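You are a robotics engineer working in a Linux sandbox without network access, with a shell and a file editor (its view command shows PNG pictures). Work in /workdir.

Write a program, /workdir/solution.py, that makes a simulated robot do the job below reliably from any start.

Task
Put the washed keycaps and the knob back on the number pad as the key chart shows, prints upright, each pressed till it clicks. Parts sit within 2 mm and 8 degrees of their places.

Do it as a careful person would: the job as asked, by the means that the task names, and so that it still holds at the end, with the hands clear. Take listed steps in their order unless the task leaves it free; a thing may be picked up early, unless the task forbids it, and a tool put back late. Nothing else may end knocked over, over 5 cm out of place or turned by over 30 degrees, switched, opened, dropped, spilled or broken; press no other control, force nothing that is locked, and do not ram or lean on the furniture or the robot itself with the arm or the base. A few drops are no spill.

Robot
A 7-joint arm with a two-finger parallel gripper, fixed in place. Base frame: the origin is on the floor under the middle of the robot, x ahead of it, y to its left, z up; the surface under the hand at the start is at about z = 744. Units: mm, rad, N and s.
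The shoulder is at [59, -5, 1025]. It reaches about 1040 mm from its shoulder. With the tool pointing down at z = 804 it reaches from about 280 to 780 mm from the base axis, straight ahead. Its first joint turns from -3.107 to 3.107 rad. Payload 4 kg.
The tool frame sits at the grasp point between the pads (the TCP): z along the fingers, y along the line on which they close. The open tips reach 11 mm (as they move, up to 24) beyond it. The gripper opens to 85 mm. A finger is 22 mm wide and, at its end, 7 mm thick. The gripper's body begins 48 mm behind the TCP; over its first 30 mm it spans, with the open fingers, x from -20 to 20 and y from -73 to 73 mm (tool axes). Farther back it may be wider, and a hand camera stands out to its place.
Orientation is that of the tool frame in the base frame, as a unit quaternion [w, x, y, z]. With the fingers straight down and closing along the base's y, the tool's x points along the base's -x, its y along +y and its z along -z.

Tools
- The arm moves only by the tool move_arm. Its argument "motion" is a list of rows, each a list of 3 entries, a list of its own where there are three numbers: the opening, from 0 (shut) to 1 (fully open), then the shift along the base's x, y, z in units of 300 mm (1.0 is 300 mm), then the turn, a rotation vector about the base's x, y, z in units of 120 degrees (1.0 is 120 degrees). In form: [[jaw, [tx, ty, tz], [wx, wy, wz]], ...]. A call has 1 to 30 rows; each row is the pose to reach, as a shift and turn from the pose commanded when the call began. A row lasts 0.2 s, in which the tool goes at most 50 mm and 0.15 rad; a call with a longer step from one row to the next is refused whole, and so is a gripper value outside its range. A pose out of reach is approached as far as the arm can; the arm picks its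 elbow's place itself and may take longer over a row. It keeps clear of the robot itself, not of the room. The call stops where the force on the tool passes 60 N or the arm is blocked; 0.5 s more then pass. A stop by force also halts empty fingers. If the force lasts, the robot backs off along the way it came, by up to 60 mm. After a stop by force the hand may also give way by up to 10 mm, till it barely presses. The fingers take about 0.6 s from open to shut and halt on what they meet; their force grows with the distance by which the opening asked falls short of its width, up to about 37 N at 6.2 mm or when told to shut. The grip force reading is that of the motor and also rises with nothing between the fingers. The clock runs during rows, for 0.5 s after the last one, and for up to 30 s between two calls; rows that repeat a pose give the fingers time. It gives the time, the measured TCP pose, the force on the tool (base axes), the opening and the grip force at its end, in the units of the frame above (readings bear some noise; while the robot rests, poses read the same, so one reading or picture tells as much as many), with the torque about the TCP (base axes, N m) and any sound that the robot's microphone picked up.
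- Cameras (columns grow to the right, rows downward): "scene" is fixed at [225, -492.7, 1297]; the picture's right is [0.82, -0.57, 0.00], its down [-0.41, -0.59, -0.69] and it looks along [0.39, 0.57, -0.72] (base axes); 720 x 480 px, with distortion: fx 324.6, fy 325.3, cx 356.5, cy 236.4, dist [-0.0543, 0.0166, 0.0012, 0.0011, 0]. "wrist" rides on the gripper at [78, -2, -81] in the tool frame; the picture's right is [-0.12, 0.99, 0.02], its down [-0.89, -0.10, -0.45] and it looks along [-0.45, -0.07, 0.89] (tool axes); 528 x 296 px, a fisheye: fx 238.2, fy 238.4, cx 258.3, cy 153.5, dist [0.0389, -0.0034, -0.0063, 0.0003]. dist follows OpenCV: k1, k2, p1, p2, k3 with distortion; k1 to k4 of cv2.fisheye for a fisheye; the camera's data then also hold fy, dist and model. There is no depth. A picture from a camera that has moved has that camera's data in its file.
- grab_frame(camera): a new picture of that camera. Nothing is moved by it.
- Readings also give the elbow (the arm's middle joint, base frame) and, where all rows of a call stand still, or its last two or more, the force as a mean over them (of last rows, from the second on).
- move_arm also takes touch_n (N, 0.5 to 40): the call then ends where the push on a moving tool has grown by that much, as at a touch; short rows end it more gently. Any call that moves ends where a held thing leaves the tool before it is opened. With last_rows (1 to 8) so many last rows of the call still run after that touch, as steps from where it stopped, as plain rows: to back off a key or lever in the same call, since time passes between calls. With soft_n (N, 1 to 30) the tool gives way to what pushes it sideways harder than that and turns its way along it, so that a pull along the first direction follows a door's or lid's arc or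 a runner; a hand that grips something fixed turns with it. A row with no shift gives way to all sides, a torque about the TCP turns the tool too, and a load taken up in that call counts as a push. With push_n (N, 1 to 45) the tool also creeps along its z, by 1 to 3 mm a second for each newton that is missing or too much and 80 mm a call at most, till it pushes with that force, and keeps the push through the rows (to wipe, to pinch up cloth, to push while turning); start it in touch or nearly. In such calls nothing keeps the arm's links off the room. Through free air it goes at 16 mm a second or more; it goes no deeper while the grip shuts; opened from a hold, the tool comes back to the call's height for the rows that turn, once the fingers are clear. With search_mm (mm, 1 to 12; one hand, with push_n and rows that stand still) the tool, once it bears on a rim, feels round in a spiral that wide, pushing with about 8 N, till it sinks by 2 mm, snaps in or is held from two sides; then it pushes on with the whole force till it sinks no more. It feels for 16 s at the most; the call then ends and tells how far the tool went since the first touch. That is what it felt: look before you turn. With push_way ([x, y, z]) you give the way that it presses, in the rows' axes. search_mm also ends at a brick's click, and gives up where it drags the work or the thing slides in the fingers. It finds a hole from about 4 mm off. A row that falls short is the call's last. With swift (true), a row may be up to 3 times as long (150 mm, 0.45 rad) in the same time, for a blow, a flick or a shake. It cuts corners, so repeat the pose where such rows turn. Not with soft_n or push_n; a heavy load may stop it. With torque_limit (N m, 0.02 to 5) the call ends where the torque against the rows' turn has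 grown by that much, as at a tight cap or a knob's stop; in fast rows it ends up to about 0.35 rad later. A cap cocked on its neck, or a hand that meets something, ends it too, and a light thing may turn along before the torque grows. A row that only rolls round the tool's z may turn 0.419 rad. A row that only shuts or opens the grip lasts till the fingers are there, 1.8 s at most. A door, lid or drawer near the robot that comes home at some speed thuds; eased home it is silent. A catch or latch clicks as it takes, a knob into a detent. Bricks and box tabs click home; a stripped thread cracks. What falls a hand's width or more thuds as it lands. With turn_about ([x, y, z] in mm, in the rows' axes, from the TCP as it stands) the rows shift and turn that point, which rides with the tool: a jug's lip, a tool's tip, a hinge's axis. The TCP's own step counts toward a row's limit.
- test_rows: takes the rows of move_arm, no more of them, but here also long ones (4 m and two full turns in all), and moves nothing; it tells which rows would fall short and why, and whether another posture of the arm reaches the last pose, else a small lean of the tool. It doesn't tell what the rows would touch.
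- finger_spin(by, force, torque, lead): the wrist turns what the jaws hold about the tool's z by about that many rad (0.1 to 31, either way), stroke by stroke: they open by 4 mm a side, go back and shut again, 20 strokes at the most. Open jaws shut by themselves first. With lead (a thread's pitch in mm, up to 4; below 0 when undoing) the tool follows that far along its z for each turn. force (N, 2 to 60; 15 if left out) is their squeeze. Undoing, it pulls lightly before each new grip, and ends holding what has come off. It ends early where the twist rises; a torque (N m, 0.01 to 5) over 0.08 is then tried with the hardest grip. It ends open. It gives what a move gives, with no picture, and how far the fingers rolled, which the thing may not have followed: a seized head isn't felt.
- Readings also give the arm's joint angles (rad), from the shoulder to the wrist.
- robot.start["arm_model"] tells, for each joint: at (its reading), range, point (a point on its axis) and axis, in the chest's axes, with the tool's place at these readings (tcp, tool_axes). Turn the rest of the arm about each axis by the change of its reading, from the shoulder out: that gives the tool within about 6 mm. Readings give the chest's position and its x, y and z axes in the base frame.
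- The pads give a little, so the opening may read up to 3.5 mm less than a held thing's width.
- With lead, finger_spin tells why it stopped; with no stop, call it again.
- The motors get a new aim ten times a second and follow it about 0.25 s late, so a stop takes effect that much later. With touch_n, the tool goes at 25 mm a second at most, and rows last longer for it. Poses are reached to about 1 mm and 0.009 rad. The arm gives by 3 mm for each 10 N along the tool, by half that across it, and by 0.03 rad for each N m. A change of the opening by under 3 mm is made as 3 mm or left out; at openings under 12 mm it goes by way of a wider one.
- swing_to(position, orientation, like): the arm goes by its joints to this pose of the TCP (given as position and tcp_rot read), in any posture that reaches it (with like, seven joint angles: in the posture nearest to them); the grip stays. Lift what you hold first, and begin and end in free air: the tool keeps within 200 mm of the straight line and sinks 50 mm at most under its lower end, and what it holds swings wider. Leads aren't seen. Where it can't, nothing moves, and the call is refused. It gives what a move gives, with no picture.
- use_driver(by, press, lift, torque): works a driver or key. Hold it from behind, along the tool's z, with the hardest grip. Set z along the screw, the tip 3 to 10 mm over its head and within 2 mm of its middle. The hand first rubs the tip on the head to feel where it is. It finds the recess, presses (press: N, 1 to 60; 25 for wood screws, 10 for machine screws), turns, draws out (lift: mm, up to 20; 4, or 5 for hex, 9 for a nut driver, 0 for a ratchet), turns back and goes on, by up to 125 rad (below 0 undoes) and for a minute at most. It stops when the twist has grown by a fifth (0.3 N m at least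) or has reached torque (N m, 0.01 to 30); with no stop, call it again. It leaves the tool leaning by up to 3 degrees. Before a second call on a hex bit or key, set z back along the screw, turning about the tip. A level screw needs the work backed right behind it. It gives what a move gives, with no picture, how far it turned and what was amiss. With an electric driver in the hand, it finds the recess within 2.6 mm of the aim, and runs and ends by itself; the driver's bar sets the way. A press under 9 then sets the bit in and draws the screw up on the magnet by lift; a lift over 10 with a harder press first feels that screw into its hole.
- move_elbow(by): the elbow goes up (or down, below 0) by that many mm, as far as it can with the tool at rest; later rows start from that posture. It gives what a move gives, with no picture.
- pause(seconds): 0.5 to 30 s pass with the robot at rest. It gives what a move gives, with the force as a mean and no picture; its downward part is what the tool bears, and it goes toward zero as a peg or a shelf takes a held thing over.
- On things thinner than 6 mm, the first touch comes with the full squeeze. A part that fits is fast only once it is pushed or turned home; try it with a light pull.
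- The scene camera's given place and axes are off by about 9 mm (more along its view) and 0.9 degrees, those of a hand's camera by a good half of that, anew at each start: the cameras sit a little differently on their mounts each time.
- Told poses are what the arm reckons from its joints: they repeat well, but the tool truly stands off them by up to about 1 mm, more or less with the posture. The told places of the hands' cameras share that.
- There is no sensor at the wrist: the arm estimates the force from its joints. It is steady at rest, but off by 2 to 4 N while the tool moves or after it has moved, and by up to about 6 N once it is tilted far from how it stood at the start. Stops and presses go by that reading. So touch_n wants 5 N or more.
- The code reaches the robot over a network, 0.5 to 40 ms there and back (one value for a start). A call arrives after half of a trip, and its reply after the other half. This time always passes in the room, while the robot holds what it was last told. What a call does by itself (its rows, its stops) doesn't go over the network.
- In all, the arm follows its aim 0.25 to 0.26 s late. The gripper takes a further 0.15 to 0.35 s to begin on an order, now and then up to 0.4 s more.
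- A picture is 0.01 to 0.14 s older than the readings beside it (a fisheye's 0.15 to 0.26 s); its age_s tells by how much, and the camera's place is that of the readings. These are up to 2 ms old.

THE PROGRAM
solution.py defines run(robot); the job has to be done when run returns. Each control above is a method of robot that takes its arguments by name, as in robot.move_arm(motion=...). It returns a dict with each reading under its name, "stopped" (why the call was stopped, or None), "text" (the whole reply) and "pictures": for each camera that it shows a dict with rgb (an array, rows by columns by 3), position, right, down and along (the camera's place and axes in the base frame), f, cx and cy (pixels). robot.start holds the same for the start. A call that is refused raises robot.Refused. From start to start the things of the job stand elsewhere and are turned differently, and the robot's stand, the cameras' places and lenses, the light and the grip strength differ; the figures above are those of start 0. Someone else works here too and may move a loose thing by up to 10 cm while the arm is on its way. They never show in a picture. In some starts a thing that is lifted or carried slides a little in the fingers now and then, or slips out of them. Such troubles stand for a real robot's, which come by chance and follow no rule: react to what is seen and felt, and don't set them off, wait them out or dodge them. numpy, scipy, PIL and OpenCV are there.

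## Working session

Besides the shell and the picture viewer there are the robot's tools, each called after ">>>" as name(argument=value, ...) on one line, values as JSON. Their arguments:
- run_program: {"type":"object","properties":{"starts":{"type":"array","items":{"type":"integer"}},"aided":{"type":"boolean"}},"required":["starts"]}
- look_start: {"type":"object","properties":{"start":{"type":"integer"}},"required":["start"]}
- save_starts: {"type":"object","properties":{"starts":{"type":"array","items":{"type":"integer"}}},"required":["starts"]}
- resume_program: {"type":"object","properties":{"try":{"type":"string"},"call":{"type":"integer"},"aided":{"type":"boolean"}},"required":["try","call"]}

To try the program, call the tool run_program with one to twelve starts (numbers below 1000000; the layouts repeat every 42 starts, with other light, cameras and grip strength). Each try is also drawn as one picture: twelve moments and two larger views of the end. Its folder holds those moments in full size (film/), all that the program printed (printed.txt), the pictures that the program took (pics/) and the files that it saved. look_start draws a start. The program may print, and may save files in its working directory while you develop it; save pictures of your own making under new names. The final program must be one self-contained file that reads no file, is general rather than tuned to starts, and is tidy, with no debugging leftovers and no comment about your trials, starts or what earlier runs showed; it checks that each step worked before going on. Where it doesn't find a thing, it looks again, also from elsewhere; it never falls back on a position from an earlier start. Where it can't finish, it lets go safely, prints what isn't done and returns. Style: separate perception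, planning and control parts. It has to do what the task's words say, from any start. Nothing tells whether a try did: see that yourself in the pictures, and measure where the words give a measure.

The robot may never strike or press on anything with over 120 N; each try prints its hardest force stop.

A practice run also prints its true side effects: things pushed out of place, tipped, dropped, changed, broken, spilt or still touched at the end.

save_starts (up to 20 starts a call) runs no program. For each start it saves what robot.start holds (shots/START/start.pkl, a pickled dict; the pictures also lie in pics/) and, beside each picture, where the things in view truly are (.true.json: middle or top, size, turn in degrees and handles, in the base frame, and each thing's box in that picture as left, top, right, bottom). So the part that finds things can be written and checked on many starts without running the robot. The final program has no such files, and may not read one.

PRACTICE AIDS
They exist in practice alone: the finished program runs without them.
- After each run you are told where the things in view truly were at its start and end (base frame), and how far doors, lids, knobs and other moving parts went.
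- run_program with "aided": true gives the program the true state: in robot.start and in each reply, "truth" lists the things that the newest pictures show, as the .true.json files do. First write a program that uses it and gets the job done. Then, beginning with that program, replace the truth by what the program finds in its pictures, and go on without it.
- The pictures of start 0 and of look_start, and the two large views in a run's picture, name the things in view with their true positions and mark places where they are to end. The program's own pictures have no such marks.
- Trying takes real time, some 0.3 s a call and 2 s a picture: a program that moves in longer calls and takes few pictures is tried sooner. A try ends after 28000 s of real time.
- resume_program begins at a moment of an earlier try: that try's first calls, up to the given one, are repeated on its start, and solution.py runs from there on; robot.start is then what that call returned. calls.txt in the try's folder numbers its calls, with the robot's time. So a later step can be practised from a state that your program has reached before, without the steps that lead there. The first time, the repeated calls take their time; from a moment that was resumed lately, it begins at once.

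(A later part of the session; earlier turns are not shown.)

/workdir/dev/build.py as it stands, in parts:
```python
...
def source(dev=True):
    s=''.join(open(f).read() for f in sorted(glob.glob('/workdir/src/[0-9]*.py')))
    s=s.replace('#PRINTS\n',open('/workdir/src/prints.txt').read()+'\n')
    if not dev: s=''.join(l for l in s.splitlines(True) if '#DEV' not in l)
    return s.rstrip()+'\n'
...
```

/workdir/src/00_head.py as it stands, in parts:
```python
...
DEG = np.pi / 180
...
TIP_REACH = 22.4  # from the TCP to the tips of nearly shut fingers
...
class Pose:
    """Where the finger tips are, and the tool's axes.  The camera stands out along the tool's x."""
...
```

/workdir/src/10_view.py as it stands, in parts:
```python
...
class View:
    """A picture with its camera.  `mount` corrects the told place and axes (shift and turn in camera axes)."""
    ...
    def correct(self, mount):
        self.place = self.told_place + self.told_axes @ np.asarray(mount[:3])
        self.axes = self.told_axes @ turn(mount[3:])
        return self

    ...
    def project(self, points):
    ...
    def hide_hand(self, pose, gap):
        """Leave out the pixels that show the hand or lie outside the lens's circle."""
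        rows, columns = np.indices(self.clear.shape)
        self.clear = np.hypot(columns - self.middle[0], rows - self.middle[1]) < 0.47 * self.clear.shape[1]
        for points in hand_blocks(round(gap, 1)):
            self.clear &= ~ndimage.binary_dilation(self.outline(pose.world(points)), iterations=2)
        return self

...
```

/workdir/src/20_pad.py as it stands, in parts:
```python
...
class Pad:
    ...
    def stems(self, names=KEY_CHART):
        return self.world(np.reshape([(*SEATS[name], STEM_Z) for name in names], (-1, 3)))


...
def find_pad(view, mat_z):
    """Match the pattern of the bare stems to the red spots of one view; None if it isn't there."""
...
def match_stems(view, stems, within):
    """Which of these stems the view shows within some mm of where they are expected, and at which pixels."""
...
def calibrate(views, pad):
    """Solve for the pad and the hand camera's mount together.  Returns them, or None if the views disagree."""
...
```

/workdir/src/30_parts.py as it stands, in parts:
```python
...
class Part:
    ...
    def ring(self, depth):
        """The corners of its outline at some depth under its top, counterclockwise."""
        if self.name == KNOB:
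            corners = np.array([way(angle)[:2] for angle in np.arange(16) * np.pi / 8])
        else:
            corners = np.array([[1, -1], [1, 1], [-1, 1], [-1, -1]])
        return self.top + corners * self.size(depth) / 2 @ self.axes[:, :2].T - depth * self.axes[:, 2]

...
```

```bash
cd /workdir && cat src/50_control.py dev/wrap.py dev/build.py
```

```text
# ======================================================================================================
# Control
# ======================================================================================================

class GiveUp(Exception):
    """The job can't go on."""


class Arm:
    """Moves the finger tips along poses and keeps track of the pose last commanded."""
    ROWS_A_CALL = 20

    def __init__(self, robot):
        self.robot = robot
        self.reading = robot.start
        self.aim = self.pose
        self.asked_gap = min(self.gap, FULL_GAP)
        self.mount = np.zeros(6)
        self.clicks = 0

    @property
    def pose(self):
        w, x, y, z = self.reading["tcp_rot"]
        axes = Rotation.from_quat([x, y, z, w]).as_matrix()
        return Pose(np.array(self.reading["position"]) + TIP_REACH * axes[:, 2], axes)

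    @property
    def gap(self):
        return self.reading["finger_gap"]

    @property
    def force(self):
        return np.array(self.reading.get("mean force", self.reading["wrist_force"]))

    def follow(self, poses, gap=None, rest=0, free=True):
        """Run through the poses and stand still for some rows.  False if the arm was stopped or fell short."""
        if gap is not None:
            self.asked_gap = float(np.clip(gap, 0, FULL_GAP))
        for first in range(0, len(poses), self.ROWS_A_CALL):
            batch = poses[first:first + self.ROWS_A_CALL]
            if first + self.ROWS_A_CALL >= len(poses):
                batch = batch + batch[-1:] * rest
            rows = [[self.asked_gap / FULL_GAP, ((pose.tcp - self.aim.tcp) / 300).tolist(),
                     (turn_between(self.aim.axes, pose.axes) / (120 * DEG)).tolist()] for pose in batch]
            self.reading = self.robot.move_arm(motion=rows)
            self.clicks += any(word in str(self.reading.get("heard")) for word in ("snap", "click"))
            if self.reading["stopped"] or "out of reach" in self.reading["text"]:
                log('STOPPED', self.reading["stopped"], [l for l in self.reading["text"].split('\n') if 'reach' in l], self.reading['joint angles']) #DEV
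                self.aim = self.pose
                return False
            self.aim = batch[-1]
        miss = self.pose.tip - self.aim.tip
        if free and np.linalg.norm(miss) < 1.5:
            self.aim = self.aim.moved(0.1 * miss, 0.1 * turn_between(self.aim.axes, self.pose.axes))
        if free and np.linalg.norm(miss) >= 1.5: log('MISS', miss, self.force, self.reading['joint angles']) #DEV
        return True

    def set_gap(self, gap):
        self.follow([self.aim], gap, free=False)

    def swing(self, pose, like):
        """Go to a pose by the joints, in the posture nearest to the given angles.  False if that is refused."""
        x, y, z, w = Rotation.from_matrix(pose.axes).as_quat()
        try:
            self.reading = self.robot.swing_to(position=pose.tcp.tolist(), orientation=[w, x, y, z], like=like)
        except self.robot.Refused as refusal:
            log('REFUSED', refusal) #DEV
            return False
        self.aim = self.pose
        return not self.reading["stopped"]

    def look(self):
        picture = self.robot.grab_frame(camera="wrist")["pictures"]["wrist"]
        return View(picture, self.mount).hide_hand(self.pose, self.gap)


class Job:
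    """The whole job, step by step."""
    PRESS_FORCES = (14.0, 22.0, 29.0, 35.0, 41.0, 47.0)
    TRIES_A_PART = 8

    def __init__(self, robot):
        self.robot = robot
        self.arm = Arm(robot)
        self.model = ArmModel(robot.start)
        self.planner = Planner(self.model)
        self.loose = []
        self.seated = []
        self.first_force = 0

    @property
    def pad(self):
        return self.planner.pad

    @property
    def missing(self):
        return [name for name in ORDER if name not in self.seated]

    def obstacles(self):
        return self.loose + [home_pose(self.pad, name) for name in self.seated]

    def travel(self, pose, gap=None, rest=0):
        return self.arm.follow(self.planner.route(self.arm.aim, pose), gap, rest)

    def glide(self, pose, step, gap=None, rest=0, free=True):
        return self.arm.follow(self.planner.line(self.arm.aim, pose, step), gap, rest, free)

    def look_at(self, target, heading, gap=None, **how):
        pose = self.planner.viewpoint(target, heading, **how)
        if pose is not None:
            self.travel(pose, gap, rest=2)
        return self.arm.look()

    # ---- finding the pad ----

    def pad_searches(self):
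        """Places to look for the pad: where the scene camera suggests it, then all round the robot."""
        yield from guess_pad_places(View(self.robot.start["pictures"]["scene"]))[:1]
        yield from guess_pad_places(View(self.robot.grab_frame(camera="scene")["pictures"]["scene"]))[:1]
        for bearing in (0, 30, 60, -30, -60, -90):
            yield from guess_pad_places(self.arm.look())[:1]
            yield at_height(self.model.shoulder + 570 * way(bearing * DEG), ROUGH_TABLE_Z)

    def locate_pad(self):
        roll = np.copysign(np.pi / 2, self.arm.reading["joint angles"][6])
        for place in self.pad_searches():
            bearing = self.model.bearing(place)
            distance = min(level_distance(place, self.model.shoulder), 640)
            above = self.model.shoulder + distance * way(bearing) - 20 * way(bearing + roll)
            ready = Pose.of(at_height(self.model.shoulder + 450 * way(bearing), ROUGH_TABLE_Z + 230), bearing + roll)
            if not self.arm.swing(ready, [bearing, 0.4, 0.0, 1.5, 0.0, 1.25, roll]):
                self.glide(ready, 33)
            self.glide(Pose.of(at_height(above, ROUGH_TABLE_Z + 120), bearing + roll), 33, FULL_GAP, rest=2)
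            view = self.arm.look()
            self.planner.pad = find_pad(view, ROUGH_TABLE_Z)
            log('rough', self.pad, self.arm.reading['joint angles']) #DEV
            if self.pad is not None and self.calibrate_camera(view, roll):
                return
            self.planner.pad = None
        raise GiveUp("the number pad wasn't found")

    def calibrate_camera(self, first_view, roll):
        """Look at the stems from all sides and solve for the pad and the camera's mount."""
        middle = self.pad.world(STEM_Z * UP)
        bearing = self.model.bearing(middle)
        views = [first_view]
        for share, height, lean, ahead in ((1.5, 60, 0, 25), (1, 60, 0, 35), (0.6, 70, 22, 35), (0, 60, 0, 35),
                                           (-0.6, 70, 22, 35), (-1.5, 60, 0, 25), (-1, 60, 0, 35)):
            views.append(self.look_at(middle, bearing + share * roll, height=height, lean=lean * DEG, ahead=ahead))
        solved = calibrate(views, self.pad)
        log('calib', solved) #DEV
        if solved is not None:
            self.planner.pad, self.arm.mount = solved
        return solved is not None

    def touch_mat(self):
        """Feel the mat's height, which settles how far along the tool the camera sits."""
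        spot = self.planner.free_spot(self.pad.world([0, -90, 0]), self.loose)
        pose = Pose.of(spot, self.model.bearing(spot) + np.copysign(np.pi / 2, self.model.roll(self.arm.aim)))
        self.travel(pose.moved(8 * UP), gap=0)
        for depth in (4, 7, 10):
            self.glide(pose.moved(-depth * UP), 2.5, rest=2, free=False)
            if self.arm.pose.tip[2] > self.arm.aim.tip[2] + 1.5:
                error = self.arm.pose.tip[2] - spot[2]
                log('touch', error, self.arm.force) #DEV
                self.glide(self.planner.raised(pose), 15)
                return error
        raise GiveUp("the mat isn't at the height at which it was seen")

    def level_by_touch(self):
        error = self.touch_mat()
        start = self.robot.start
        w, x, y, z = start["tcp_rot"]
        along_tool = Rotation.from_quat([x, y, z, w]).as_matrix()[:, 2] @ View(start["pictures"]["wrist"]).axes
        self.arm.mount[:3] -= error * along_tool
        self.pad.origin[2] += error
        self.loose = [part.moved(error * UP) for part in self.loose]

    # ---- finding the parts ----

    def parts_in(self, view, middle, half):
        parts = [identify(view, blob, self.pad) for blob in find_blobs(view, self.pad, middle, half + 40)
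                 if level_distance(blob.mean(0), middle) < half]
        return [part for part in parts if part is not None and part.misfit < 0.2 and (part.name == KNOB or part.ink > 0.04)]

    def survey(self, flip=False):
        """Look over the whole mat and list the loose parts."""
        side = np.sign(self.model.roll(self.arm.aim)) * (-1 if flip else 1)
        stations = [-270, -185, -100, 100, 185, 270]
        if self.pad.local(self.arm.aim.tip)[0] > 0:
            stations.reverse()
        sightings = []
        for x in stations:
            view = self.look_at(self.pad.world([x, 0, 0]), self.pad.yaw + (1 + side) * np.pi / 2, FULL_GAP, height=85, ahead=25)
            sightings += [(np.linalg.norm(part.top - view.place), part) for part in self.parts_in(view, view.place, 190)]
        self.loose = []
        for _, part in sorted(sightings, key=lambda sighting: sighting[0]):
            if all(level_distance(part.top, other.top) > 11 for other in self.loose):
                self.loose.append(part)
        log('survey', len(self.loose), 'lacks', [n for n in self.missing if n not in [p.name for p in self.loose]], ' '.join(f'{p.name}:{p.misfit:.2f}/{p.ink:.2f}' for p in self.loose)) #DEV

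    def inspect(self, rough):
        """Look closely at a part, from more sides while its print is in doubt.  None if it is gone."""
        plan = self.planner.fitting_grip(rough, self.obstacles(), self.arm.aim)
        heading = plan[0].pose(rough).heading if plan else self.model.bearing(rough.top)
        view = self.look_at(rough.top, heading, gap=30)
        parts = self.parts_in(view, rough.top, 40)
        note('inspect', rough=rough, pad=self.pad, mount=self.arm.mount) #DEV
        if not parts:
            return None
        part = min(parts, key=lambda part: level_distance(part.top, rough.top))
        log('inspect', rough.name, show(part), 'moved', part.top - rough.top, [(n, round(wrap(y - part.yaw) / DEG), round(float(e), 2)) for n, y, e in part.evidence[1:3]]) #DEV
        return part

    # ---- handling a part ----

    def take(self, part, grip):
        """Grip a part.  Returns it in finger axes, or None with open fingers."""
        pose, width = grip.pose(part), grip.width(part)
        self.travel(pose, width + SPARE_GAP, rest=2)
        seen = track_part([self.arm.look()], part, ON_LEVEL, 2.5)
        note('take', rough=part, pad=self.pad, mount=self.arm.mount) #DEV
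        log('  take', round(grip.side / DEG), round(grip.pitch / DEG), 'roll', round(self.model.roll(pose) / DEG), show(seen), seen and seen.top - part.top, self.arm.reading['joint angles']) #DEV
        if seen is None or level_distance(seen.top, part.top) > 2.5 or self.arm.pose.tip[2] > pose.tip[2] + 1.5:
            return None
        self.arm.set_gap(width - 3.2)
        log('  gap', round(width, 1), self.arm.gap, self.arm.reading['gripper_force']) #DEV
        if not self.holds(width):
            self.arm.set_gap(width + SPARE_GAP)
            return None
        now = self.arm.pose
        return replace(part, top=(seen.top - now.tip) @ now.axes * [1, 0, 1], axes=pose.axes.T @ part.axes)

    def holds(self, width):
        return -2.2 < self.arm.gap - width < 1.2

    def lower(self, held, end, floor=-np.inf):
        """Set the held part down at a pose, or as near as finger tips above a floor allow, and let go of it."""
        axes = end.axes @ held.axes.T
        pose = Pose(end.top - axes @ held.top, axes)
        pose = pose.at_height(max(pose.tip[2] - 1.0, floor))
        self.glide(pose, 2.5, rest=2, free=False)
        short = self.arm.pose.tip[2] - pose.tip[2]
        log('  lower', self.arm.pose.tip - pose.tip, 'top over', (self.arm.pose.world(held.top) - end.top)[2].round(1), self.arm.force, self.arm.gap) #DEV
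        if short > 0.8:
            self.glide(pose.moved(short * UP), 2.5, free=False)
        self.arm.set_gap(self.arm.gap + 5.5)

    def hover(self, held, end, height):
        axes = end.axes @ held.axes.T
        return self.travel(Pose(end.top - axes @ held.top + height * UP, axes), rest=2)

    def shift(self, part):
        """Move a part to a place on the mat where it can be gripped well."""
        plan = self.planner.shifting_grip(part, self.obstacles())
        if plan is None:
            return
        grip, end = plan
        held = self.take(part, grip)
        if held is None:
            self.loose.append(part)
        elif self.hover(held, end, 5) and self.holds(grip.width(part)):
            self.lower(held, end)
            self.loose.append(end)

    def fit(self, part, grip, seat):
        """Take a part, set it on its seat and press it home."""
        held = self.take(part, grip)
        if held is None:
            self.loose.append(part)
            return
        width = grip.width(part)
        if not (self.hover(held, seat, 13 if part.name == KNOB else 7) and self.holds(width)):
            log('LOST', self.arm.gap) #DEV
            return
        view, now = self.arm.look(), self.arm.pose
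        expected = replace(held, top=now.world(held.top), axes=now.axes @ held.axes)
        note('held', rough=expected, pad=self.pad, mount=self.arm.mount, seated=list(self.seated)) #DEV
        seen = track_part([view], expected, freedoms(now.axes.T[:2], now.axes.T[1:]), 1.0)
        stems = self.pad.stems([name for name in self.missing if name != KNOB])
        found, pixels = match_stems(view, stems, 2.5)
        log('  held', show(seen), (seen.top - expected.top) @ now.axes, turn_between(expected.axes, seen.axes) @ now.axes / DEG, 'stems', len(found), len(found) and np.median(view.on_level(pixels, stems[0, 2]) - stems[found], 0)[:2], self.arm.gap, 'roll', round(self.model.roll(now) / DEG)) #DEV
        crowded = self.planner.clearance(grip.pose(seat), width + 6, self.obstacles()) < 1
        clicks = self.arm.clicks
        self.lower(held, seat, self.pad.world(CAP_HOME_Z * UP)[2] + 0.1 if crowded and part.name != KNOB else -np.inf)
        above = self.arm.aim.at_height(seat.top[2] + 8)
        self.glide(above, 6)
        self.glide(above.moved(-22 * above.axes[:, 0]), 15, gap=0, rest=2)
        seen = track_part([self.arm.look()], seat, ON_LEVEL, 1.0)
        note('set', rough=seat, pad=self.pad, mount=self.arm.mount, seated=list(self.seated)) #DEV
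        log('  set', show(seen), (seen.top - seat.top)[:2], round(wrap(seen.yaw - seat.yaw) / DEG, 1)) #DEV
        if self.press(seat, above.axes, clicks):
            self.seated.append(part.name)

    def press(self, seat, axes, clicks):
        """Push straight down on a part with the shut fingers, harder step by step, till it clicks."""
        touch = Pose(seat.top, axes)
        self.arm.follow([touch.moved(6 * UP)] * 2 + self.planner.line(touch.moved(6 * UP), touch.moved(-1.5 * UP), 3), rest=2, free=False)
        z0 = self.arm.pose.tip[2] - seat.top[2] #DEV
        touch = touch.at_height(self.arm.pose.tip[2] - 0.8)
        angles = self.arm.reading["joint angles"]
        for step in range(self.first_force, len(self.PRESS_FORCES)):
            self.glide(touch.moved(*self.model.give(angles, touch.tip, -self.PRESS_FORCES[step] * UP)), 5, rest=2, free=False)
            if self.arm.clicks > clicks:
                self.first_force = max(step - 1, 0)
                break
        force, drift = self.arm.force, self.arm.pose.tip - seat.top #DEV
        self.glide(touch.moved(-1.5 * UP), 8, rest=1, free=False)
        log('  press', round(z0, 1), self.PRESS_FORCES[step], force, drift, 'after', (self.arm.pose.tip[2] - seat.top[2]).round(1), self.arm.clicks > clicks) #DEV
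        self.glide(touch.moved(6 * UP), 8)
        return self.arm.clicks > clicks

    def work(self):
        self.locate_pad()
        self.survey()
        self.level_by_touch()
        tries = dict.fromkeys(ORDER, 0)
        surveys = 0
        while self.missing:
            waiting = [part for part in self.loose if part.name in self.missing and tries[part.name] < self.TRIES_A_PART]
            if not waiting:
                if surveys == 2:
                    break
                surveys += 1
                self.survey(flip=True)
                continue
            rough = min(waiting, key=lambda part: ORDER.index(part.name))
            tries[rough.name] += 1
            self.loose = [part for part in self.loose if part is not rough]
            part = self.inspect(rough)
            if part is None or part.name in self.seated:
                log('GONE', rough.name) #DEV
                continue
            self.loose = [other for other in self.loose if level_distance(other.top, part.top) > 11]
            plan = self.planner.fitting_grip(part, self.obstacles(), self.arm.aim)
            if plan is None:
                self.shift(part)
            else:
                self.fit(part, *plan)
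        view = self.look_at(self.pad.world([0, 10, 30]), self.model.bearing(self.pad.origin) + np.pi / 2, FULL_GAP, height=70, ahead=35)
        note('final', rough=None, pad=self.pad, mount=self.arm.mount, seated=list(self.seated)) #DEV


def run(robot):
    job = Job(robot)
    job.work()
    print("Not done:", job.missing)


import pickle, copy, time, traceback, dataclasses
np.set_printoptions(suppress=True, precision=1, linewidth=250)
_S = dict(t=0, n=0, pic=None, notes=[], pics=[], truth=None, lines=[])
def _plain(v): return ('DC', type(v).__name__, copy.deepcopy(v.__dict__)) if dataclasses.is_dataclass(v) else copy.deepcopy(v)
def log(*a): _S['lines'].append(' '.join(str(x) for x in (f"[{_S['n']} {_S['t']:.0f}s p{len(_S['pics'])-1}]",) + a))
def note(tag, **k): _S['notes'].append((tag, len(_S['pics']) - 1, {a: _plain(b) for a, b in k.items()}))
def show(p):
    if p is None: return 'None'
    s = f'{p.name} m{p.misfit:.2f} i{p.ink:.2f}'
    if _S['truth']:
        t = min(_S['truth'], key=lambda t: np.linalg.norm(np.array(t['centre']) - p.middle))
        if np.linalg.norm(np.array(t['centre']) - p.middle) < 9: s += f" T{p.middle - t['centre']} {wrap(p.yaw - t['yaw'] * DEG) / DEG:.0f} {t['tilt']}"
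    return s
class _Robot:
    def __init__(s, r): s.r = r; s.start = r.start; s.Refused = r.Refused; s.last = r.start
    def __getattr__(s, name):
        def f(**k):
            r = getattr(s.r, name)(**k); _S['n'] += 1
            if 'position' in r: s.last = r; _S['t'] = r['t']
            if r.get('heard') not in (None, 'snap'): log('HEARD', r['heard'])
            if name == 'grab_frame':
                _S['truth'] = r.get('truth')
                _S['pics'].append((r['pictures'][k['camera']], {a: s.last[a] for a in ('position', 'tcp_rot', 'finger_gap', 'joint angles', 't')}, r.get('truth')))
            return r
        return f
_run = run
def run(robot):
    t0 = time.process_time()
    try: _run(_Robot(robot))
    except Exception: log('CRASH', traceback.format_exc())
    log('cpu', round(time.process_time() - t0))
    open('log.txt', 'w').write('\n'.join(_S['lines']) + '\n')
    for l in [l for l in _S['lines'] if l.split()[3].isupper()][:6]: print(l[:130] if 'CRASH' not in l else l[-400:])
    pickle.dump((_S['pics'], _S['notes']), open('data.pkl', 'wb'))
import sys,glob,re
def source(dev=True):
    s=''.join(open(f).read() for f in sorted(glob.glob('/workdir/src/[0-9]*.py')))
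    s=s.replace('#PRINTS\n',open('/workdir/src/prints.txt').read()+'\n')
    if not dev: s=''.join(l for l in s.splitlines(True) if '#DEV' not in l)
    return s.rstrip()+'\n'
if __name__=='__main__':
    dev='final' not in sys.argv
    s=source(dev)
    if dev: s+=open('/workdir/dev/wrap.py').read()+''.join(open(f).read() for f in sys.argv[1:])
    open('/workdir/solution.py','w').write(s); compile(s,'s','exec')
```

```bash
cd /workdir && cat dev/t2.py dev/sheet.py src/prints.txt && head -c 7000 runs/009_start0/log.txt; ls runs/009_start0 | head
```

```text
import pickle,json,os,time,build
exec(build.source())
np.set_printoptions(suppress=True,precision=2,linewidth=200)
v=View(pickle.load(open('shots/0/start.pkl','rb'))['pictures']['scene'])
bl,br=v.on_level([[410,154],[524,218]],744); u=(br-bl)/np.linalg.norm(br-bl); print(bl,br)
for px,b in (((457,54),bl),((604,102),br)):
    d=v.rays(px); t=v.place+d*((b-v.place)@u)/(d@u); print(t-b)
def pose(l):
    q=l['tcp_rot'];R=Rotation.from_quat([*q[1:],q[0]]).as_matrix(); return Pose(np.array(l['position'])+TIP_REACH*R[:,2],R)
L=pickle.load(open('runs/005_start0/log.pkl','rb'))
V=[View(r['pictures']['wrist']) for t,r,l in L if t=='pad']
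pad,mount=calibrate(V,find_pad(V[0],744))
L=pickle.load(open('runs/004_start0/log.pkl','rb')); L=[L[0],L[4],L[5],pickle.load(open('runs/006_start0/log.pkl','rb'))[0]]
ims=[]
for t,r,l in L:
    v=View(r['pictures']['wrist'],mount).hide_hand(pose(l),l['finger_gap'])
    im=v.rgb.copy(); im[~v.clear]+=(50,0,0); im=cv2.resize(np.clip(im*1.3,0,255).astype(np.uint8),None,fx=1.6,fy=1.6)
    t0=time.time()
    for b in find_blobs(v,pad,v.place,260):
        p=identify(v,b,pad,SEATS)
        if p:
            c=np.int32((v.project(p.ring(0))+.5)*1.6); cv2.polylines(im,[c],True,(0,255,0)); cv2.line(im,c[1],c[2],(255,0,0),2)
            cv2.putText(im,f'{p.name} {p.misfit:.2f} {p.evidence[1][2]:.2f}',c.min(0)-[20,5],0,.45,(255,255,0))
    print(time.time()-t0); ims.append(im)
cv2.imwrite('out/a.png',np.vstack([np.hstack(ims[i:i+2]) for i in (0,2)])[...,::-1])
import sys,cv2,numpy as np
out=sys.argv[1]; sc=float(sys.argv[2]); nc=int(sys.argv[3])
ims=[]
for f in sys.argv[4:]:
    im=cv2.resize(cv2.imread(f),None,fx=sc,fy=sc,interpolation=cv2.INTER_CUBIC)
    cv2.putText(im,f.split('/')[-1][:-4],(5,18),0,0.6,(0,255,255),1); ims.append(im)
while len(ims)%nc: ims.append(np.zeros_like(ims[0]))
cv2.imwrite(out,np.vstack([np.hstack(ims[i:i+nc]) for i in range(0,len(ims),nc)]))
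# Each print as pen strokes on the cap's top: the pen's width, and curves through points x,y.
PRINTS = {
    "Num": (0.7, "-5.4,-1.5 -5.4,1.8|-5.3,1.8 -3.1,-1.5|-3,-1.5 -3,1.8|-1.4,0.9 -1.4,-0.6 -0.8,-1.6 0.3,-0.9|0.4,0.9 0.4,-1.5|2,0.9 2,-1.5|2.1,0.3 3.1,1 3.7,0 3.7,-1.5|3.8,0.3 4.8,1 5.4,0 5.4,-1.5"),
    "/": (1.4, "0.7,4.6 -0.8,-3.8"),
    "x": (1.5, "-2.5,3.3 2.5,-1.7|-2.5,-1.7 2.5,3.3"),
    "-": (1.3, "-2.9,1.9 2.9,1.9"),
    "+": (1.5, "-2.8,0.8 2.8,0.8|0,3.7 0,-2.1"),
    "Enter": (0.6, "-5.6,-1.4 -5.6,1.4|-5.6,1.4 -3.5,1.4|-5.6,0 -3.7,0|-5.6,-1.4 -3.5,-1.4|-2.3,0.7 -2.3,-1.4|-2.2,0.2 -1.3,0.7 -0.7,0 -0.7,-1.4|0.7,1.3 0.7,-0.6 1.2,-1.5|0.3,0.7 1.2,0.7|2.2,-0.3 3.8,-0.3|3.8,-0.2 3,0.7 2.2,-0.4 2.9,-1.5 3.7,-1.1|5,0.7 5,-1.4|5,0.1 6,0.7"),
    ".": (3.2, "0,-3 0,-3"),
    "0": (1.6, "0,4.3 1.7,3.1 2.2,0.4 1.7,-2.3 0,-3.5|0,4.3 -1.7,3.1 -2.2,0.4 -1.7,-2.3 0,-3.5"),
    "1": (1.6, "0.3,4.2 0.3,-3.4|-2.3,-3.5 2.6,-3.5|0.2,4.3 -2.3,2.8"),
    "2": (1.6, "-2.2,2.9 0,4.3 2,2.4 0.6,0.1 -1.3,-1.5 -2.3,-3.3|-2.3,-3.4 2.4,-3.4"),
    "3": (1.6, "-2.2,3 0,4.3 2,2.8 1,0.9 -0.5,0.5|-0.5,0.5 1.3,0.1 2.2,-1.9 0,-3.5 -2.3,-2.1"),
    "4": (1.6, "1.5,4.2 1.5,-3.4|1,4.2 -2.7,-1.4|-2.7,-1.6 2.8,-1.6"),
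    "5": (1.6, "2,4.2 -1.8,4.2|-1.8,4.2 -2.1,0.8|-1.8,0.7 0.6,1.3 2.3,-1 0.4,-3.5 -2.3,-2.3"),
    "6": (1.5, "1.9,3.3 0,4.3 -2,2 -2.1,-1.2 0,-3.5|0,-3.5 2,-2.2 1.8,0.4 0,1.1 -2,-0.4|-2.8,-5.8 2.8,-5.8"),
    "7": (1.6, "-2.4,4.2 2.4,4.2|2.3,3.9 0.1,0.2 -0.7,-3.4"),
    "8": (1.5, "0,4.3 1.8,3.4 1.6,1.4 0,0.6|0,4.3 -1.8,3.4 -1.6,1.4 0,0.6|0,0.6 2,-0.5 2,-2.6 0,-3.6|0,0.6 -2,-0.5 -2,-2.6 0,-3.6"),
    "9": (1.5, "-1.9,-2.5 0,-3.5 2,-1.2 2.1,2 0,4.3|0,4.3 -2,3 -1.8,0.4 0,-0.3 2,1.2|-2.8,-5.8 2.8,-5.8"),
}
[3 6s p0] rough Pad(origin=array([703.5, -85.9, 744. ]), yaw=-1.5038388593511265, scale=np.float64(0.9334683195792901)) [-0.15, 0.929, -0.014, 0.902, 0.01, 1.312, 1.597]
[17 24s p7] calib (Pad(origin=array([700. , -86.4, 748.3]), yaw=np.float64(-1.5116037560871327), scale=np.float64(0.9254837614085831)), array([-4.1,  2.8, -2.1,  0. ,  0. ,  0. ]))
[29 41s p13] survey 19 lacks ['knob'] 4:0.03/1.35 0:0.02/1.67 2:0.02/1.82 Num:0.03/0.92 .:0.01/1.63 -:0.02/1.35 8:0.04/1.09 6:0.05/0.90 9:0.04/1.05 +:0.02/1.43 x:0.03/1.15 1:0.02/1.68 3:0.03/1.40 /:0.03/1.28 5:0.04/1.24 7:0.03/1.30 Enter:0.01/0.45 Num:0.12/0.06 Num:0.16/0.06
[31 47s p13] touch 1.735727978128807 [-2.6  0.3 10.9]
[34 52s p14] inspect Num Num m0.03 i0.84 T[-0.2  2.   0.1] -1 0 moved [-0.1  0.1  0. ] [('Num', 180, 0.42), ('/', 90, 0.61)]
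[36 54s p15]   take 0 0 roll -23 Num m0.09 i0.16 T[ 1.4 -0.1  0.1] 0 0 [ 1.6 -2.2  0. ] [-0.274, 1.288, 0.614, 0.525, -0.59, 1.422, -0.239]
[38 57s p16] GONE Num
[40 59s p17] GONE Num
[42 61s p18] inspect Num Num m0.03 i0.87 T[-0.1  1.1  0.1] -1 0 moved [ 0.1 -0.9  0. ] [('Num', 180, 0.41), ('1', -90, 0.66)]
[44 63s p19]   take 0 0 roll -23 Num m0.07 i0.20 T[ 1.5 -0.1  0.1] -0 0 [ 1.6 -1.2  0. ] [-0.274, 1.283, 0.62, 0.538, -0.6, 1.414, -0.232]
[45 65s p19]   gap 14.8 15.1 19.3
[47 68s p20]   held Num m0.13 i0.15 T[-0.1 -1.7 -0.1] -0 0 [ 0.4 -0.1  0. ] [ 0.  -2.5 -0.5] stems 15 [ 1.1 -0.3] 15.1 roll -82
[48 70s p20]   lower [ 0.1 -0.1  1.2] top over 0.2 [-1.4 -0.5 -0.5] 15.1
[53 74s p21]   set Num m0.05 i0.94 T[-0.   0.  -0.2] -0 0 [0.4 1. ] 0.2
[59 83s p21]   press 0.3 35.0 [ 1.2 -1.2 34.6] [ 0.3 -0.4 -1.3] after -0.8 True
[62 87s p22] inspect / / m0.02 i1.42 T[-1.   0.8  0.1] -0 0 moved [ 1.8 -0.6  0. ] [('/', -180, 0.16), ('7', 0, 0.85)]
[64 89s p23]   take 90 16 roll 12 / m0.07 i0.40 T[1.1 0.6 0.1] -0 0 [ 2.1 -0.1  0. ] [-0.297, 1.304, 0.536, 0.508, -0.628, 1.136, 0.387]
[65 90s p23]   gap 15.3 15.5 16.8
[67 95s p23]   lower [0.3 0.1 1.5] top over 0.5 [-0.9  1.   0.8] 15.5
[71 101s p24] inspect / / m0.03 i1.37 T[-0.4  0.3  0.1] -1 0 moved [-0.9 -0.1  0. ] [('/', -180, 0.1), ('7', 1, 0.86)]
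[73 104s p25]   take 180 0 roll 104 / m0.10 i0.38 T[-0.5  2.7  0.1] 0 0 [-0.1  2.3  0. ] [-0.326, 1.103, 0.216, 0.892, -0.208, 1.162, 1.908]
[74 105s p25]   gap 14.8 15.1 17.2
[76 108s p26]   held / m0.16 i0.37 T[-0.4  3.4  0.1] -2 0 [ 0.1 -0.2 -0. ] [ 0.  -0.9  2.1] stems 0 0 15.1 roll 100
[77 110s p26]   lower [ 0.6 -0.2  3.9] top over 2.9 [-0.6  0.3  3.3] 15.1
[82 114s p27]   set / m0.14 i0.00 T[-1.2  6.5  0.8] 0 40 [-0.8  0. ] 1.0
[86 121s p27] STOPPED stopped in row 4: the arm was blocked; the commanded pose is now the measured one [] [-0.059, 1.121, 0.161, 0.75, -0.143, 1.279, 1.806]
[87 125s p27] STOPPED stopped in row 12: the arm was blocked; the commanded pose is now the measured one [] [-0.066, 1.114, 0.145, 0.766, -0.134, 1.262, 1.805]
[88 126s p27]   press 2.4 47.0 [-0.9  0.8 48.7] [ 0.6 -0.2  2.7] after 2.4 False
[89 126s p27] MISS [ 0.7 -0.3 -2.4] [-1.6  0.2 -1.1] [-0.066, 1.112, 0.143, 0.763, -0.133, 1.267, 1.803]
[91 128s p28] inspect x x m0.02 i1.80 T[-1.   0.9  0.1] -1 0 moved [-1.6 -0.6  0. ] [('x', 90, 1.07), ('x', -89, 1.19)]
[92 131s p28] MISS [ 0.4 -0.2 -1.9] [ 0.3  0.6 -0.5] [0.124, 0.92, 0.276, 1.34, -0.274, 0.913, 1.169]
[93 131s p29]   take 0 0 roll 56 x m0.16 i0.01 T[-2.  -0.2  0.1] 1 0 [-1. -1.  0.] [0.124, 0.92, 0.276, 1.34, -0.274, 0.913, 1.169]
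[94 132s p29]   gap 14.8 16.0 22.4
[96 138s p29] MISS [ 0.6 -0.6 -1.3] [ 0.4 -1.6 -0. ] [0.084, 1.197, 0.768, 0.742, -0.714, 1.386, -1.1]
[97 138s p30]   held x m0.43 i0.33 T[-4.7  7.  -0.5] 11 0 [-4.7  3.7 -0. ] [  0.3  -3.2 -11. ] stems 6 [ 1.5 -1.1] 16.0 roll -79
[98 140s p30]   lower [ 1.9 -2.6  3.5] top over 2.5 [ 0.  -3.2  5.8] 16.0
[101 143s p30] MISS [ 0.4  0.4 -1.7] [-0.9 -0.7 -2.1] [0.079, 1.189, 0.763, 0.737, -0.71, 1.396, -1.103]
[103 145s p31]   set x m0.33 i0.00 [-0.5  0.4] 10.2
[108 153s p31] STOPPED stopped in row 4: the arm was blocked (hand on something outside); the commanded pose is now the measured one [] [0.065, 1.194, 0.731, 0.735, -0.696, 1.386, -1.101]
[109 154s p31]   press 1.7 47.0 [ 1.5 -1.2 46.3] [ 0.7 -1.  -1. ] after -0.9 False
[110 154s p31] MISS [ 0.4  1.1 -1.6] [-0.2  0.7 -1.3] [0.08, 1.182, 0.737, 0.747, -0.686, 1.381, -1.108]
[111 157s p31] MISS [ 0.8 -0.1 -1.4] [-0.3  0.6 -0.8] [-0.005, 1.215, 0.805, 0.634, -0.744, 1.468, -1.681]
[112 157s p32] inspect - - m0.02 i1.48 T[-0.2  0.6  0.1] -0 0 moved [ 0.4 -0.   0. ] [('3', 90, 1.27), ('4', 90, 1.29)]
[113 159s p32] MISS [ 0.5  0.3 -1.8] [-1.4  0.6 -0.7] [-0.023, 1.229, 0.81, 0.792, -0.775, 1.342, -1.557]
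[114 159s p33]   take 0 0 roll -107 - m0.05 i0.64 T[-0.9 -1.2  0.1] -0 0 [-0.8 -1.8  0. ] [-0.023, 1.229, 0.81, 0.792, -0.775, 1.342, -1.557]
[115 160s p33]   gap 14.8 15.5 16.9
[116 163s p33] MISS [1.1 0.6 2.3] [-0.3 -0.7  4.5] [0.051, 1.196, 0.745, 0.717, -0.696, 1.396, -1.096]
[117 163s p34]   held - m0.13 i0.12 T[-0.1 -0.5  0.1] 1 1 [-0.5 -0.2 -0. ] [-0.  -2.  -0.5] stems 5 [ 1.5 -1.1] 15.5 roll -78
[118 165s p34]   lower [ 1.9  0.9 10. ] top over 9.0 [-2.5 -0.6 14. ] 15.5
[121 169s p34] MISS [ 0.7  1.1 -0.9] [ 0.5  0.8 -1.7] [0.052, 1.187, 0.742, 0.724, -0.691, 1.395, -1.094]
[123 170s p35]   set - m0.27 i0.10 [ 0.6 -4.4] 0.5
[128 178s p35] STOPPED stopped in row 4: the arm was blocked (hand on something outside); the commanded pose is now the measured one [] [0.04, 1.199, 0.714, 0.719, -0.674, 1.372, -1.096]
[129 179s p35]   press -1.2 47.0 [ 6.7 -0.5 45.4] [ 3.   0.9 -2.8] after -2.6 False
[130 181s p35] MISS [ 0.5  0.4 -1.6] [ 0.4 -0.7 -0.7] [0.037, 1.197, 0.716, 0.703, -0.665, 1.396, -1.105]
[131 184s p35] MISS [ 0.5 -0.1 -1.9] [ 0.1  0.7 -0.9] [0.405, 1.065, 0.74, 1.014, -0.667, 1.276, -1.34]
[132 184s p36] inspect 4 4 m0.03 i1.48 T[-0.9  0.2  0.1] -1 0 moved [-0.1 -1.3  0. ] [('-', -90, 1.12), ('8', 0, 1.22)]
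[133 186s p36] MISS [ 0.5 -0.1 -2. ] [-0.3 -0.3 -0.1] [0.333, 1.108, 0.709, 1.068, -0.681, 1.183, -1.264]
[134 186s p37]   take 180 0 roll -94 4 m0.05 i0.84 T[-0.1 -1.8  0.1] -0 0 [ 0.8 -2.   0. ] [0.333, 1.108, 0.709, 1.068, -0.681, 1.183, -1.264]
[135 188s p37]   gap 14.8 16.0 17.5
[137 195s p37] MISS [ 0.1  0.  -2.3] [0.7 0.3 0.1] [-0.08, 1.014, 0.045, 1.0, -0.044, 1.126, 1.752]
[138 195s p38]   held 4 m0.09 i0.59 T[-0.8  3.6  0.5] 0 0 [ 0.5 -0.3 -0. ] [-0.1  0.8 -0.9] stems 0 0 16.0 roll 99
[139 197s p38]   lower [1.8 0.2 4. ] top over 3.0 [-2.5 -0.4  7.2] 16.0
[142 200s p38] MISS [ 0.6 -0.1 -1.4] [-1.  -0.1 -1.3] [-0.082, 1.004, 0.042, 0.998, -0.04, 1.138, 1.751]
[143 201s p38] MISS [ 0.9  0.2 -2.3] [ 0.6  0.2 -0.6] [-0.117, 1.016, 0.038, 0.974, -0.037, 1.15, 1.782]
[144 201s p39]   set 4 m0.10 i0.01 T[-1.2  6.7  0.8] 9 42 [2.4 0.7] 7.0
[149 210s p39] STOPPED stopped in row 4: the arm was blocked; the commanded pose is now the measured one [] [-0.068, 1.012, 0.061, 0.991, -0.049, 1.134, 1.751]
[150 210s p39]   press 2.4 47.0 [ 1.2  0.8 48.3] [2.2 0.2 2.7] after 2.6 False
[151 211s p39] MISS [-0.3 -0.4 -2. ] [0.1 calls.txt
data.pkl
film
film.png
log.txt
pics
printed.txt
solution.py
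```

```bash
cd /workdir && cat > dev/off.py <<'EOF'
import pickle,json,os,time,sys,glob
sys.path.insert(0,'/workdir/dev')
import build
exec(build.source())
np.set_printoptions(suppress=True,precision=2,linewidth=200)
def log(*a): print(*a)
def note(*a,**k): pass
def pose_of(l):
    q=l['tcp_rot'];R=Rotation.from_quat([*q[1:],q[0]]).as_matrix(); return Pose(np.array(l['position'])+TIP_REACH*R[:,2],R)
def undc(v):
    if isinstance(v,tuple) and len(v)==3 and isinstance(v[0],str) and v[0]=='DC':
        import dataclasses
        c=globals()[v[1]]; f={x.name for x in dataclasses.fields(c)}
        return c(**{k:x for k,x in v[2].items() if k in f})
    return v
def load(run):
    d=glob.glob(f'/workdir/runs/{int(run):03d}_*')[0]
    pics,notes=pickle.load(open(d+'/data.pkl','rb'))
    return pics,[(t,i,{k:undc(v) for k,v in n.items()}) for t,i,n in notes]
def view_of(p,mount=np.zeros(6)):
    return View(p[0],mount).hide_hand(pose_of(p[1]),p[1]['finger_gap'])
def sheet(ims,nc,out='/workdir/out/a.png'):
    ims=list(ims)
    while len(ims)%nc: ims.append(np.zeros_like(ims[0]))
    cv2.imwrite(out,np.vstack([np.hstack(ims[i:i+nc]) for i in range(0,len(ims),nc)])[...,::-1])
def crop(v,centre,half=40,z=4,parts=(),text='',gain=1.0):
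    c=np.round(v.project(centre)).astype(int)
    big=cv2.copyMakeBorder(v.rgb,200,200,200,200,cv2.BORDER_CONSTANT)
    c=np.clip(c,-100,[600,400])
    im=big[c[1]+200-half:c[1]+200+half,c[0]+200-half:c[0]+200+half]
    im=cv2.resize(np.clip(im*gain,0,255).astype(np.uint8),None,fx=z,fy=z,interpolation=cv2.INTER_CUBIC)
    for p,col in parts:
        if p is None: continue
        for d in (0,p.height):
            q=np.int32(np.round(((v.project(p.ring(d))-c+half+.5)*z-.5)*16)); cv2.polylines(im,[q],True,col,1,cv2.LINE_AA,4)
    cv2.putText(im,text,(3,13),0,.45,(255,255,0))
    return im
EOF
cat > dev/t3.py <<'EOF'
exec(open('/workdir/dev/off.py').read())
pics,notes=load(9)
V=[view_of(p) for p in pics[:8]]
pad=find_pad(V[0],744)
S=[]
for v in V:
    r=find_pad(v,744); S.append((v,*match_stems(v,r.stems(),3.0))); print(r,len(S[-1][1]), v.told_place)
pad,m=calibrate(V,pad); print(pad,m[:3],m[3:]/DEG)
for v,f,px in S:
    d=v.correct(m).project(pad.stems()[f])-px; print(d.mean(0),d.std(0))
L=pickle.load(open('runs/005_start0/log.pkl','rb'))
V5=[View(r['pictures']['wrist']) for t,r,l in L if t=='pad']
pad5,m5=calibrate(V5,find_pad(V5[0],744)); print(pad5,m5[:3],m5[3:]/DEG)
for v,f,px in S:
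    d=v.correct(m5).project(pad5.stems()[f])-px; print(d.mean(0),d.std(0))
for t,r,l in L:
    if t=='pad': print(l['position'],l['joint angles'])
for p in pics[:8]: print(p[1]['position'],p[1]['joint angles'])
EOF
OMP_NUM_THREADS=1 python3 dev/t3.py
```

```text
Pad(origin=array([703.52, -85.91, 744.  ]), yaw=-1.5038388593511265, scale=np.float64(0.9334683195792901)) 17 [700.6 -13.2 968.6]
Pad(origin=array([702.53, -83.29, 744.  ]), yaw=-1.5034604734795103, scale=np.float64(0.9221435129155862)) 17 [670.5 -44.5 908.2]
Pad(origin=array([703.65, -85.98, 744.  ]), yaw=-1.5028113980851818, scale=np.float64(0.9217103067985547)) 17 [706.7 -42.5 908.2]
Pad(origin=array([704.38, -88.44, 744.  ]), yaw=-1.5010401033844067, scale=np.float64(0.9307530506029579)) 17 [668.9 -44.5 927.3]
Pad(origin=array([700.46, -90.15, 744.  ]), yaw=-1.503148547785287, scale=np.float64(0.9195825283626754)) 17 [746.3 -88.9 908.2]
Pad(origin=array([698.24, -89.15, 744.  ]), yaw=-1.5010335983132221, scale=np.float64(0.9199611271005954)) 17 [ 662.4 -114.2  928.3]
Pad(origin=array([696.9 , -84.32, 744.  ]), yaw=-1.5029962786727646, scale=np.float64(0.919932725234336)) 17 [ 662.8 -119.   907.7]
Pad(origin=array([696.11, -87.2 , 744.  ]), yaw=-1.5043272857111918, scale=np.float64(0.9198207101458523)) 17 [ 700.4 -128.7  908.1]
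Pad(origin=array([699.97, -86.43, 748.26]), yaw=np.float64(-1.5116037560871327), scale=np.float64(0.9254837614085831)) [-4.1   2.78 -2.1 ] [0.12 0.09 0.53]
[-0.01 -0.1 ] [0.31 0.23]
[-0.38 -0.13] [0.11 0.13]
[ 0.11 -0.14] [0.09 0.08]
[0.15 0.34] [0.1  0.08]
[ 0.06 -0.16] [0.11 0.17]
[-0.02 -0.18] [0.05 0.08]
[0.21 0.05] [0.08 0.12]
[-0.14  0.33] [0.09 0.14]
Pad(origin=array([699.71, -86.3 , 750.  ]), yaw=np.float64(-1.5088864324116669), scale=np.float64(0.946367618873027)) [-4.19  5.36 -7.6 ] [0.44 0.03 0.34]
[-0.34  0.03] [0.18 0.11]
[-0.59 -0.77] [0.12 0.14]
[-0.28 -0.29] [0.15 0.09]
[0.73 0.02] [0.1  0.12]
[-0.16  0.2 ] [0.08 0.13]
[-0.7  -0.08] [0.08 0.06]
[ 0.41 -0.33] [0.07 0.15]
[0.13 0.53] [0.15 0.1 ]
[734.5, -104.8, 899.5] [-0.264, 1.105, -0.475, 0.548, 0.422, 1.541, 2.641]
[716.7, -95.1, 810.2] [-0.291, 1.108, -0.433, 0.843, 0.407, 1.257, 2.574]
[708.2, -129.4, 810.3] [-0.283, 1.077, -0.234, 0.862, 0.218, 1.223, 1.667]
[708.1, -130.0, 870.5] [-0.281, 1.019, -0.243, 0.787, 0.209, 1.353, 1.679]
[708.7, -109.8, 804.7] [-0.257, 1.073, -0.234, 0.887, 0.22, 1.203, 1.634]
[673.1, -125.7, 810.6] [-0.237, 0.969, -0.072, 1.077, 0.065, 1.098, 0.949]
[658.3, -89.6, 809.9] [-0.094, 0.92, 0.115, 1.187, -0.101, 1.042, 0.215]
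[672.5, -54.4, 810.1] [0.047, 0.951, 0.298, 1.141, -0.274, 1.089, -0.524]
[707.8, -49.7, 810.0] [0.101, 1.052, 0.468, 0.953, -0.431, 1.22, -1.267]
[708.3, -49.6, 830.3] [0.215, 0.885, 0.581, 1.354, -0.663, 0.82, -1.03]
[721.9, -75.9, 810.1] [0.141, 1.143, 0.764, 0.862, -0.7, 1.337, -1.927]
[658.6, -90.3, 831.0] [-0.141, 0.716, 0.068, 1.634, -0.244, 0.459, 0.387]
[708.0, -129.8, 830.1] [-0.407, 0.848, -0.311, 1.395, 0.271, 0.593, 1.606]
[693.4, -90.6, 887.1] [-0.15, 0.929, -0.014, 0.902, 0.01, 1.312, 1.597]
[718.5, -105.6, 826.3] [-0.218, 1.072, -0.171, 0.805, 0.159, 1.276, 2.311]
[698.3, -120.3, 826.8] [-0.187, 1.009, 0.002, 0.93, 0.0, 1.203, 1.628]
[649.9, -106.9, 835.5] [-0.138, 0.686, 0.082, 1.696, -0.188, 0.382, 1.164]
[668.5, -80.7, 826.7] [0.063, 0.941, 0.426, 1.138, -0.375, 1.136, 0.234]
[656.9, -51.3, 835.0] [0.258, 0.733, 0.531, 1.703, -0.742, 0.492, -0.379]
[723.2, -70.3, 825.8] [0.183, 1.157, 0.906, 0.846, -0.817, 1.408, -2.026]
[708.7, -51.1, 826.7] [0.208, 1.096, 0.798, 0.939, -0.716, 1.34, -1.274]
```

```bash
cd /workdir && cat > dev/t4.py <<'EOF'
exec(open('/workdir/dev/off.py').read())
pics,notes=load(9)
print(pics[14][2][:3])
NAMES=['Num','/','x','-','+','Enter','0','.','1','2','3','4','5','6','7','8']
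m=np.r_[-4.19,5.36,-7.6,np.array([0.44,0.03,0.34])*DEG]
for i in (8,14,15,20): print(i,[(t['name'],t.get('size')) for t in pics[i][2]])
ims=[]
for i in (14,15,20,21): ims.append(cv2.resize(pics[i][0]['rgb'],None,fx=1.7,fy=1.7,interpolation=cv2.INTER_CUBIC))
sheet(ims,2)
EOF
OMP_NUM_THREADS=1 python3 dev/t4.py
```

```text
[{'name': 'keycap', 'centre': [710.0, -282.0, 755.0], 'size': [17.0, 17.0, 10.0], 'yaw': -46.0, 'tilt': 0, 'foot_top_z': [750.0, 760.0]}, {'name': 'keycap', 'centre': [804.0, -301.0, 755.0], 'size': [17.0, 17.0, 10.0], 'yaw': -101.0, 'tilt': 0, 'foot_top_z': [750.0, 760.0]}, {'name': 'keycap', 'centre': [640.0, -13.0, 755.0], 'size': [17.0, 17.0, 10.0], 'yaw': 55.0, 'tilt': 0, 'foot_top_z': [750.0, 760.0]}]
8 [('keycap', [17.0, 17.0, 10.0]), ('keycap', [17.0, 17.0, 10.0]), ('keycap', [17.0, 17.0, 10.0]), ('keycap', [17.0, 17.0, 10.0]), ('long keycap', [17.0, 35.0, 10.0]), ('long keycap', [17.0, 35.0, 10.0]), ('wide keycap', [35.0, 17.0, 10.0]), ('keycap', [17.0, 17.0, 10.0]), ('keycap', [17.0, 17.0, 10.0]), ('keycap', [17.0, 17.0, 10.0]), ('keycap', [17.0, 17.0, 10.0]), ('keycap', [17.0, 17.0, 10.0]), ('keycap', [17.0, 17.0, 10.0]), ('keycap', [17.0, 17.0, 10.0]), ('keycap', [17.0, 17.0, 10.0]), ('keycap', [17.0, 17.0, 10.0])]
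14 [('keycap', [17.0, 17.0, 10.0]), ('keycap', [17.0, 17.0, 10.0]), ('keycap', [17.0, 17.0, 10.0]), ('keycap', [17.0, 17.0, 10.0]), ('long keycap', [17.0, 35.0, 10.0]), ('long keycap', [17.0, 35.0, 10.0]), ('wide keycap', [35.0, 17.0, 10.0]), ('keycap', [17.0, 17.0, 10.0]), ('keycap', [17.0, 17.0, 10.0]), ('keycap', [17.0, 17.0, 10.0]), ('keycap', [17.0, 17.0, 10.0]), ('keycap', [17.0, 17.0, 10.0]), ('keycap', [17.0, 17.0, 10.0]), ('keycap', [17.0, 17.0, 10.0]), ('keycap', [17.0, 17.0, 10.0]), ('keycap', [17.0, 17.0, 10.0])]
15 [('keycap', [17.0, 17.0, 10.0]), ('keycap', [17.0, 17.0, 10.0]), ('keycap', [17.0, 17.0, 10.0]), ('keycap', [17.0, 17.0, 10.0]), ('long keycap', [17.0, 35.0, 10.0]), ('long keycap', [17.0, 35.0, 10.0]), ('wide keycap', [35.0, 17.0, 10.0]), ('keycap', [17.0, 17.0, 10.0]), ('keycap', [17.0, 17.0, 10.0]), ('keycap', [17.0, 17.0, 10.0]), ('keycap', [17.0, 17.0, 10.0]), ('keycap', [17.0, 17.0, 10.0]), ('keycap', [17.0, 17.0, 10.0]), ('keycap', [17.0, 17.0, 10.0]), ('keycap', [17.0, 17.0, 10.0]), ('keycap', [17.0, 17.0, 10.0])]
20 [('keycap', [17.0, 17.0, 10.0]), ('keycap', [17.0, 17.0, 10.0]), ('keycap', [17.0, 17.0, 10.0]), ('keycap', [17.0, 17.0, 10.0]), ('long keycap', [17.0, 35.0, 10.0]), ('long keycap', [17.0, 35.0, 10.0]), ('wide keycap', [35.0, 17.0, 10.0]), ('keycap', [17.0, 17.0, 10.0]), ('keycap', [17.0, 17.0, 10.0]), ('keycap', [17.0, 17.0, 10.0]), ('keycap', [17.0, 17.0, 10.0]), ('keycap', [17.0, 17.0, 10.0]), ('keycap', [17.0, 17.0, 10.0]), ('keycap', [17.0, 17.0, 10.0]), ('keycap', [17.0, 17.0, 10.0]), ('keycap', [17.0, 17.0, 10.0])]
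```

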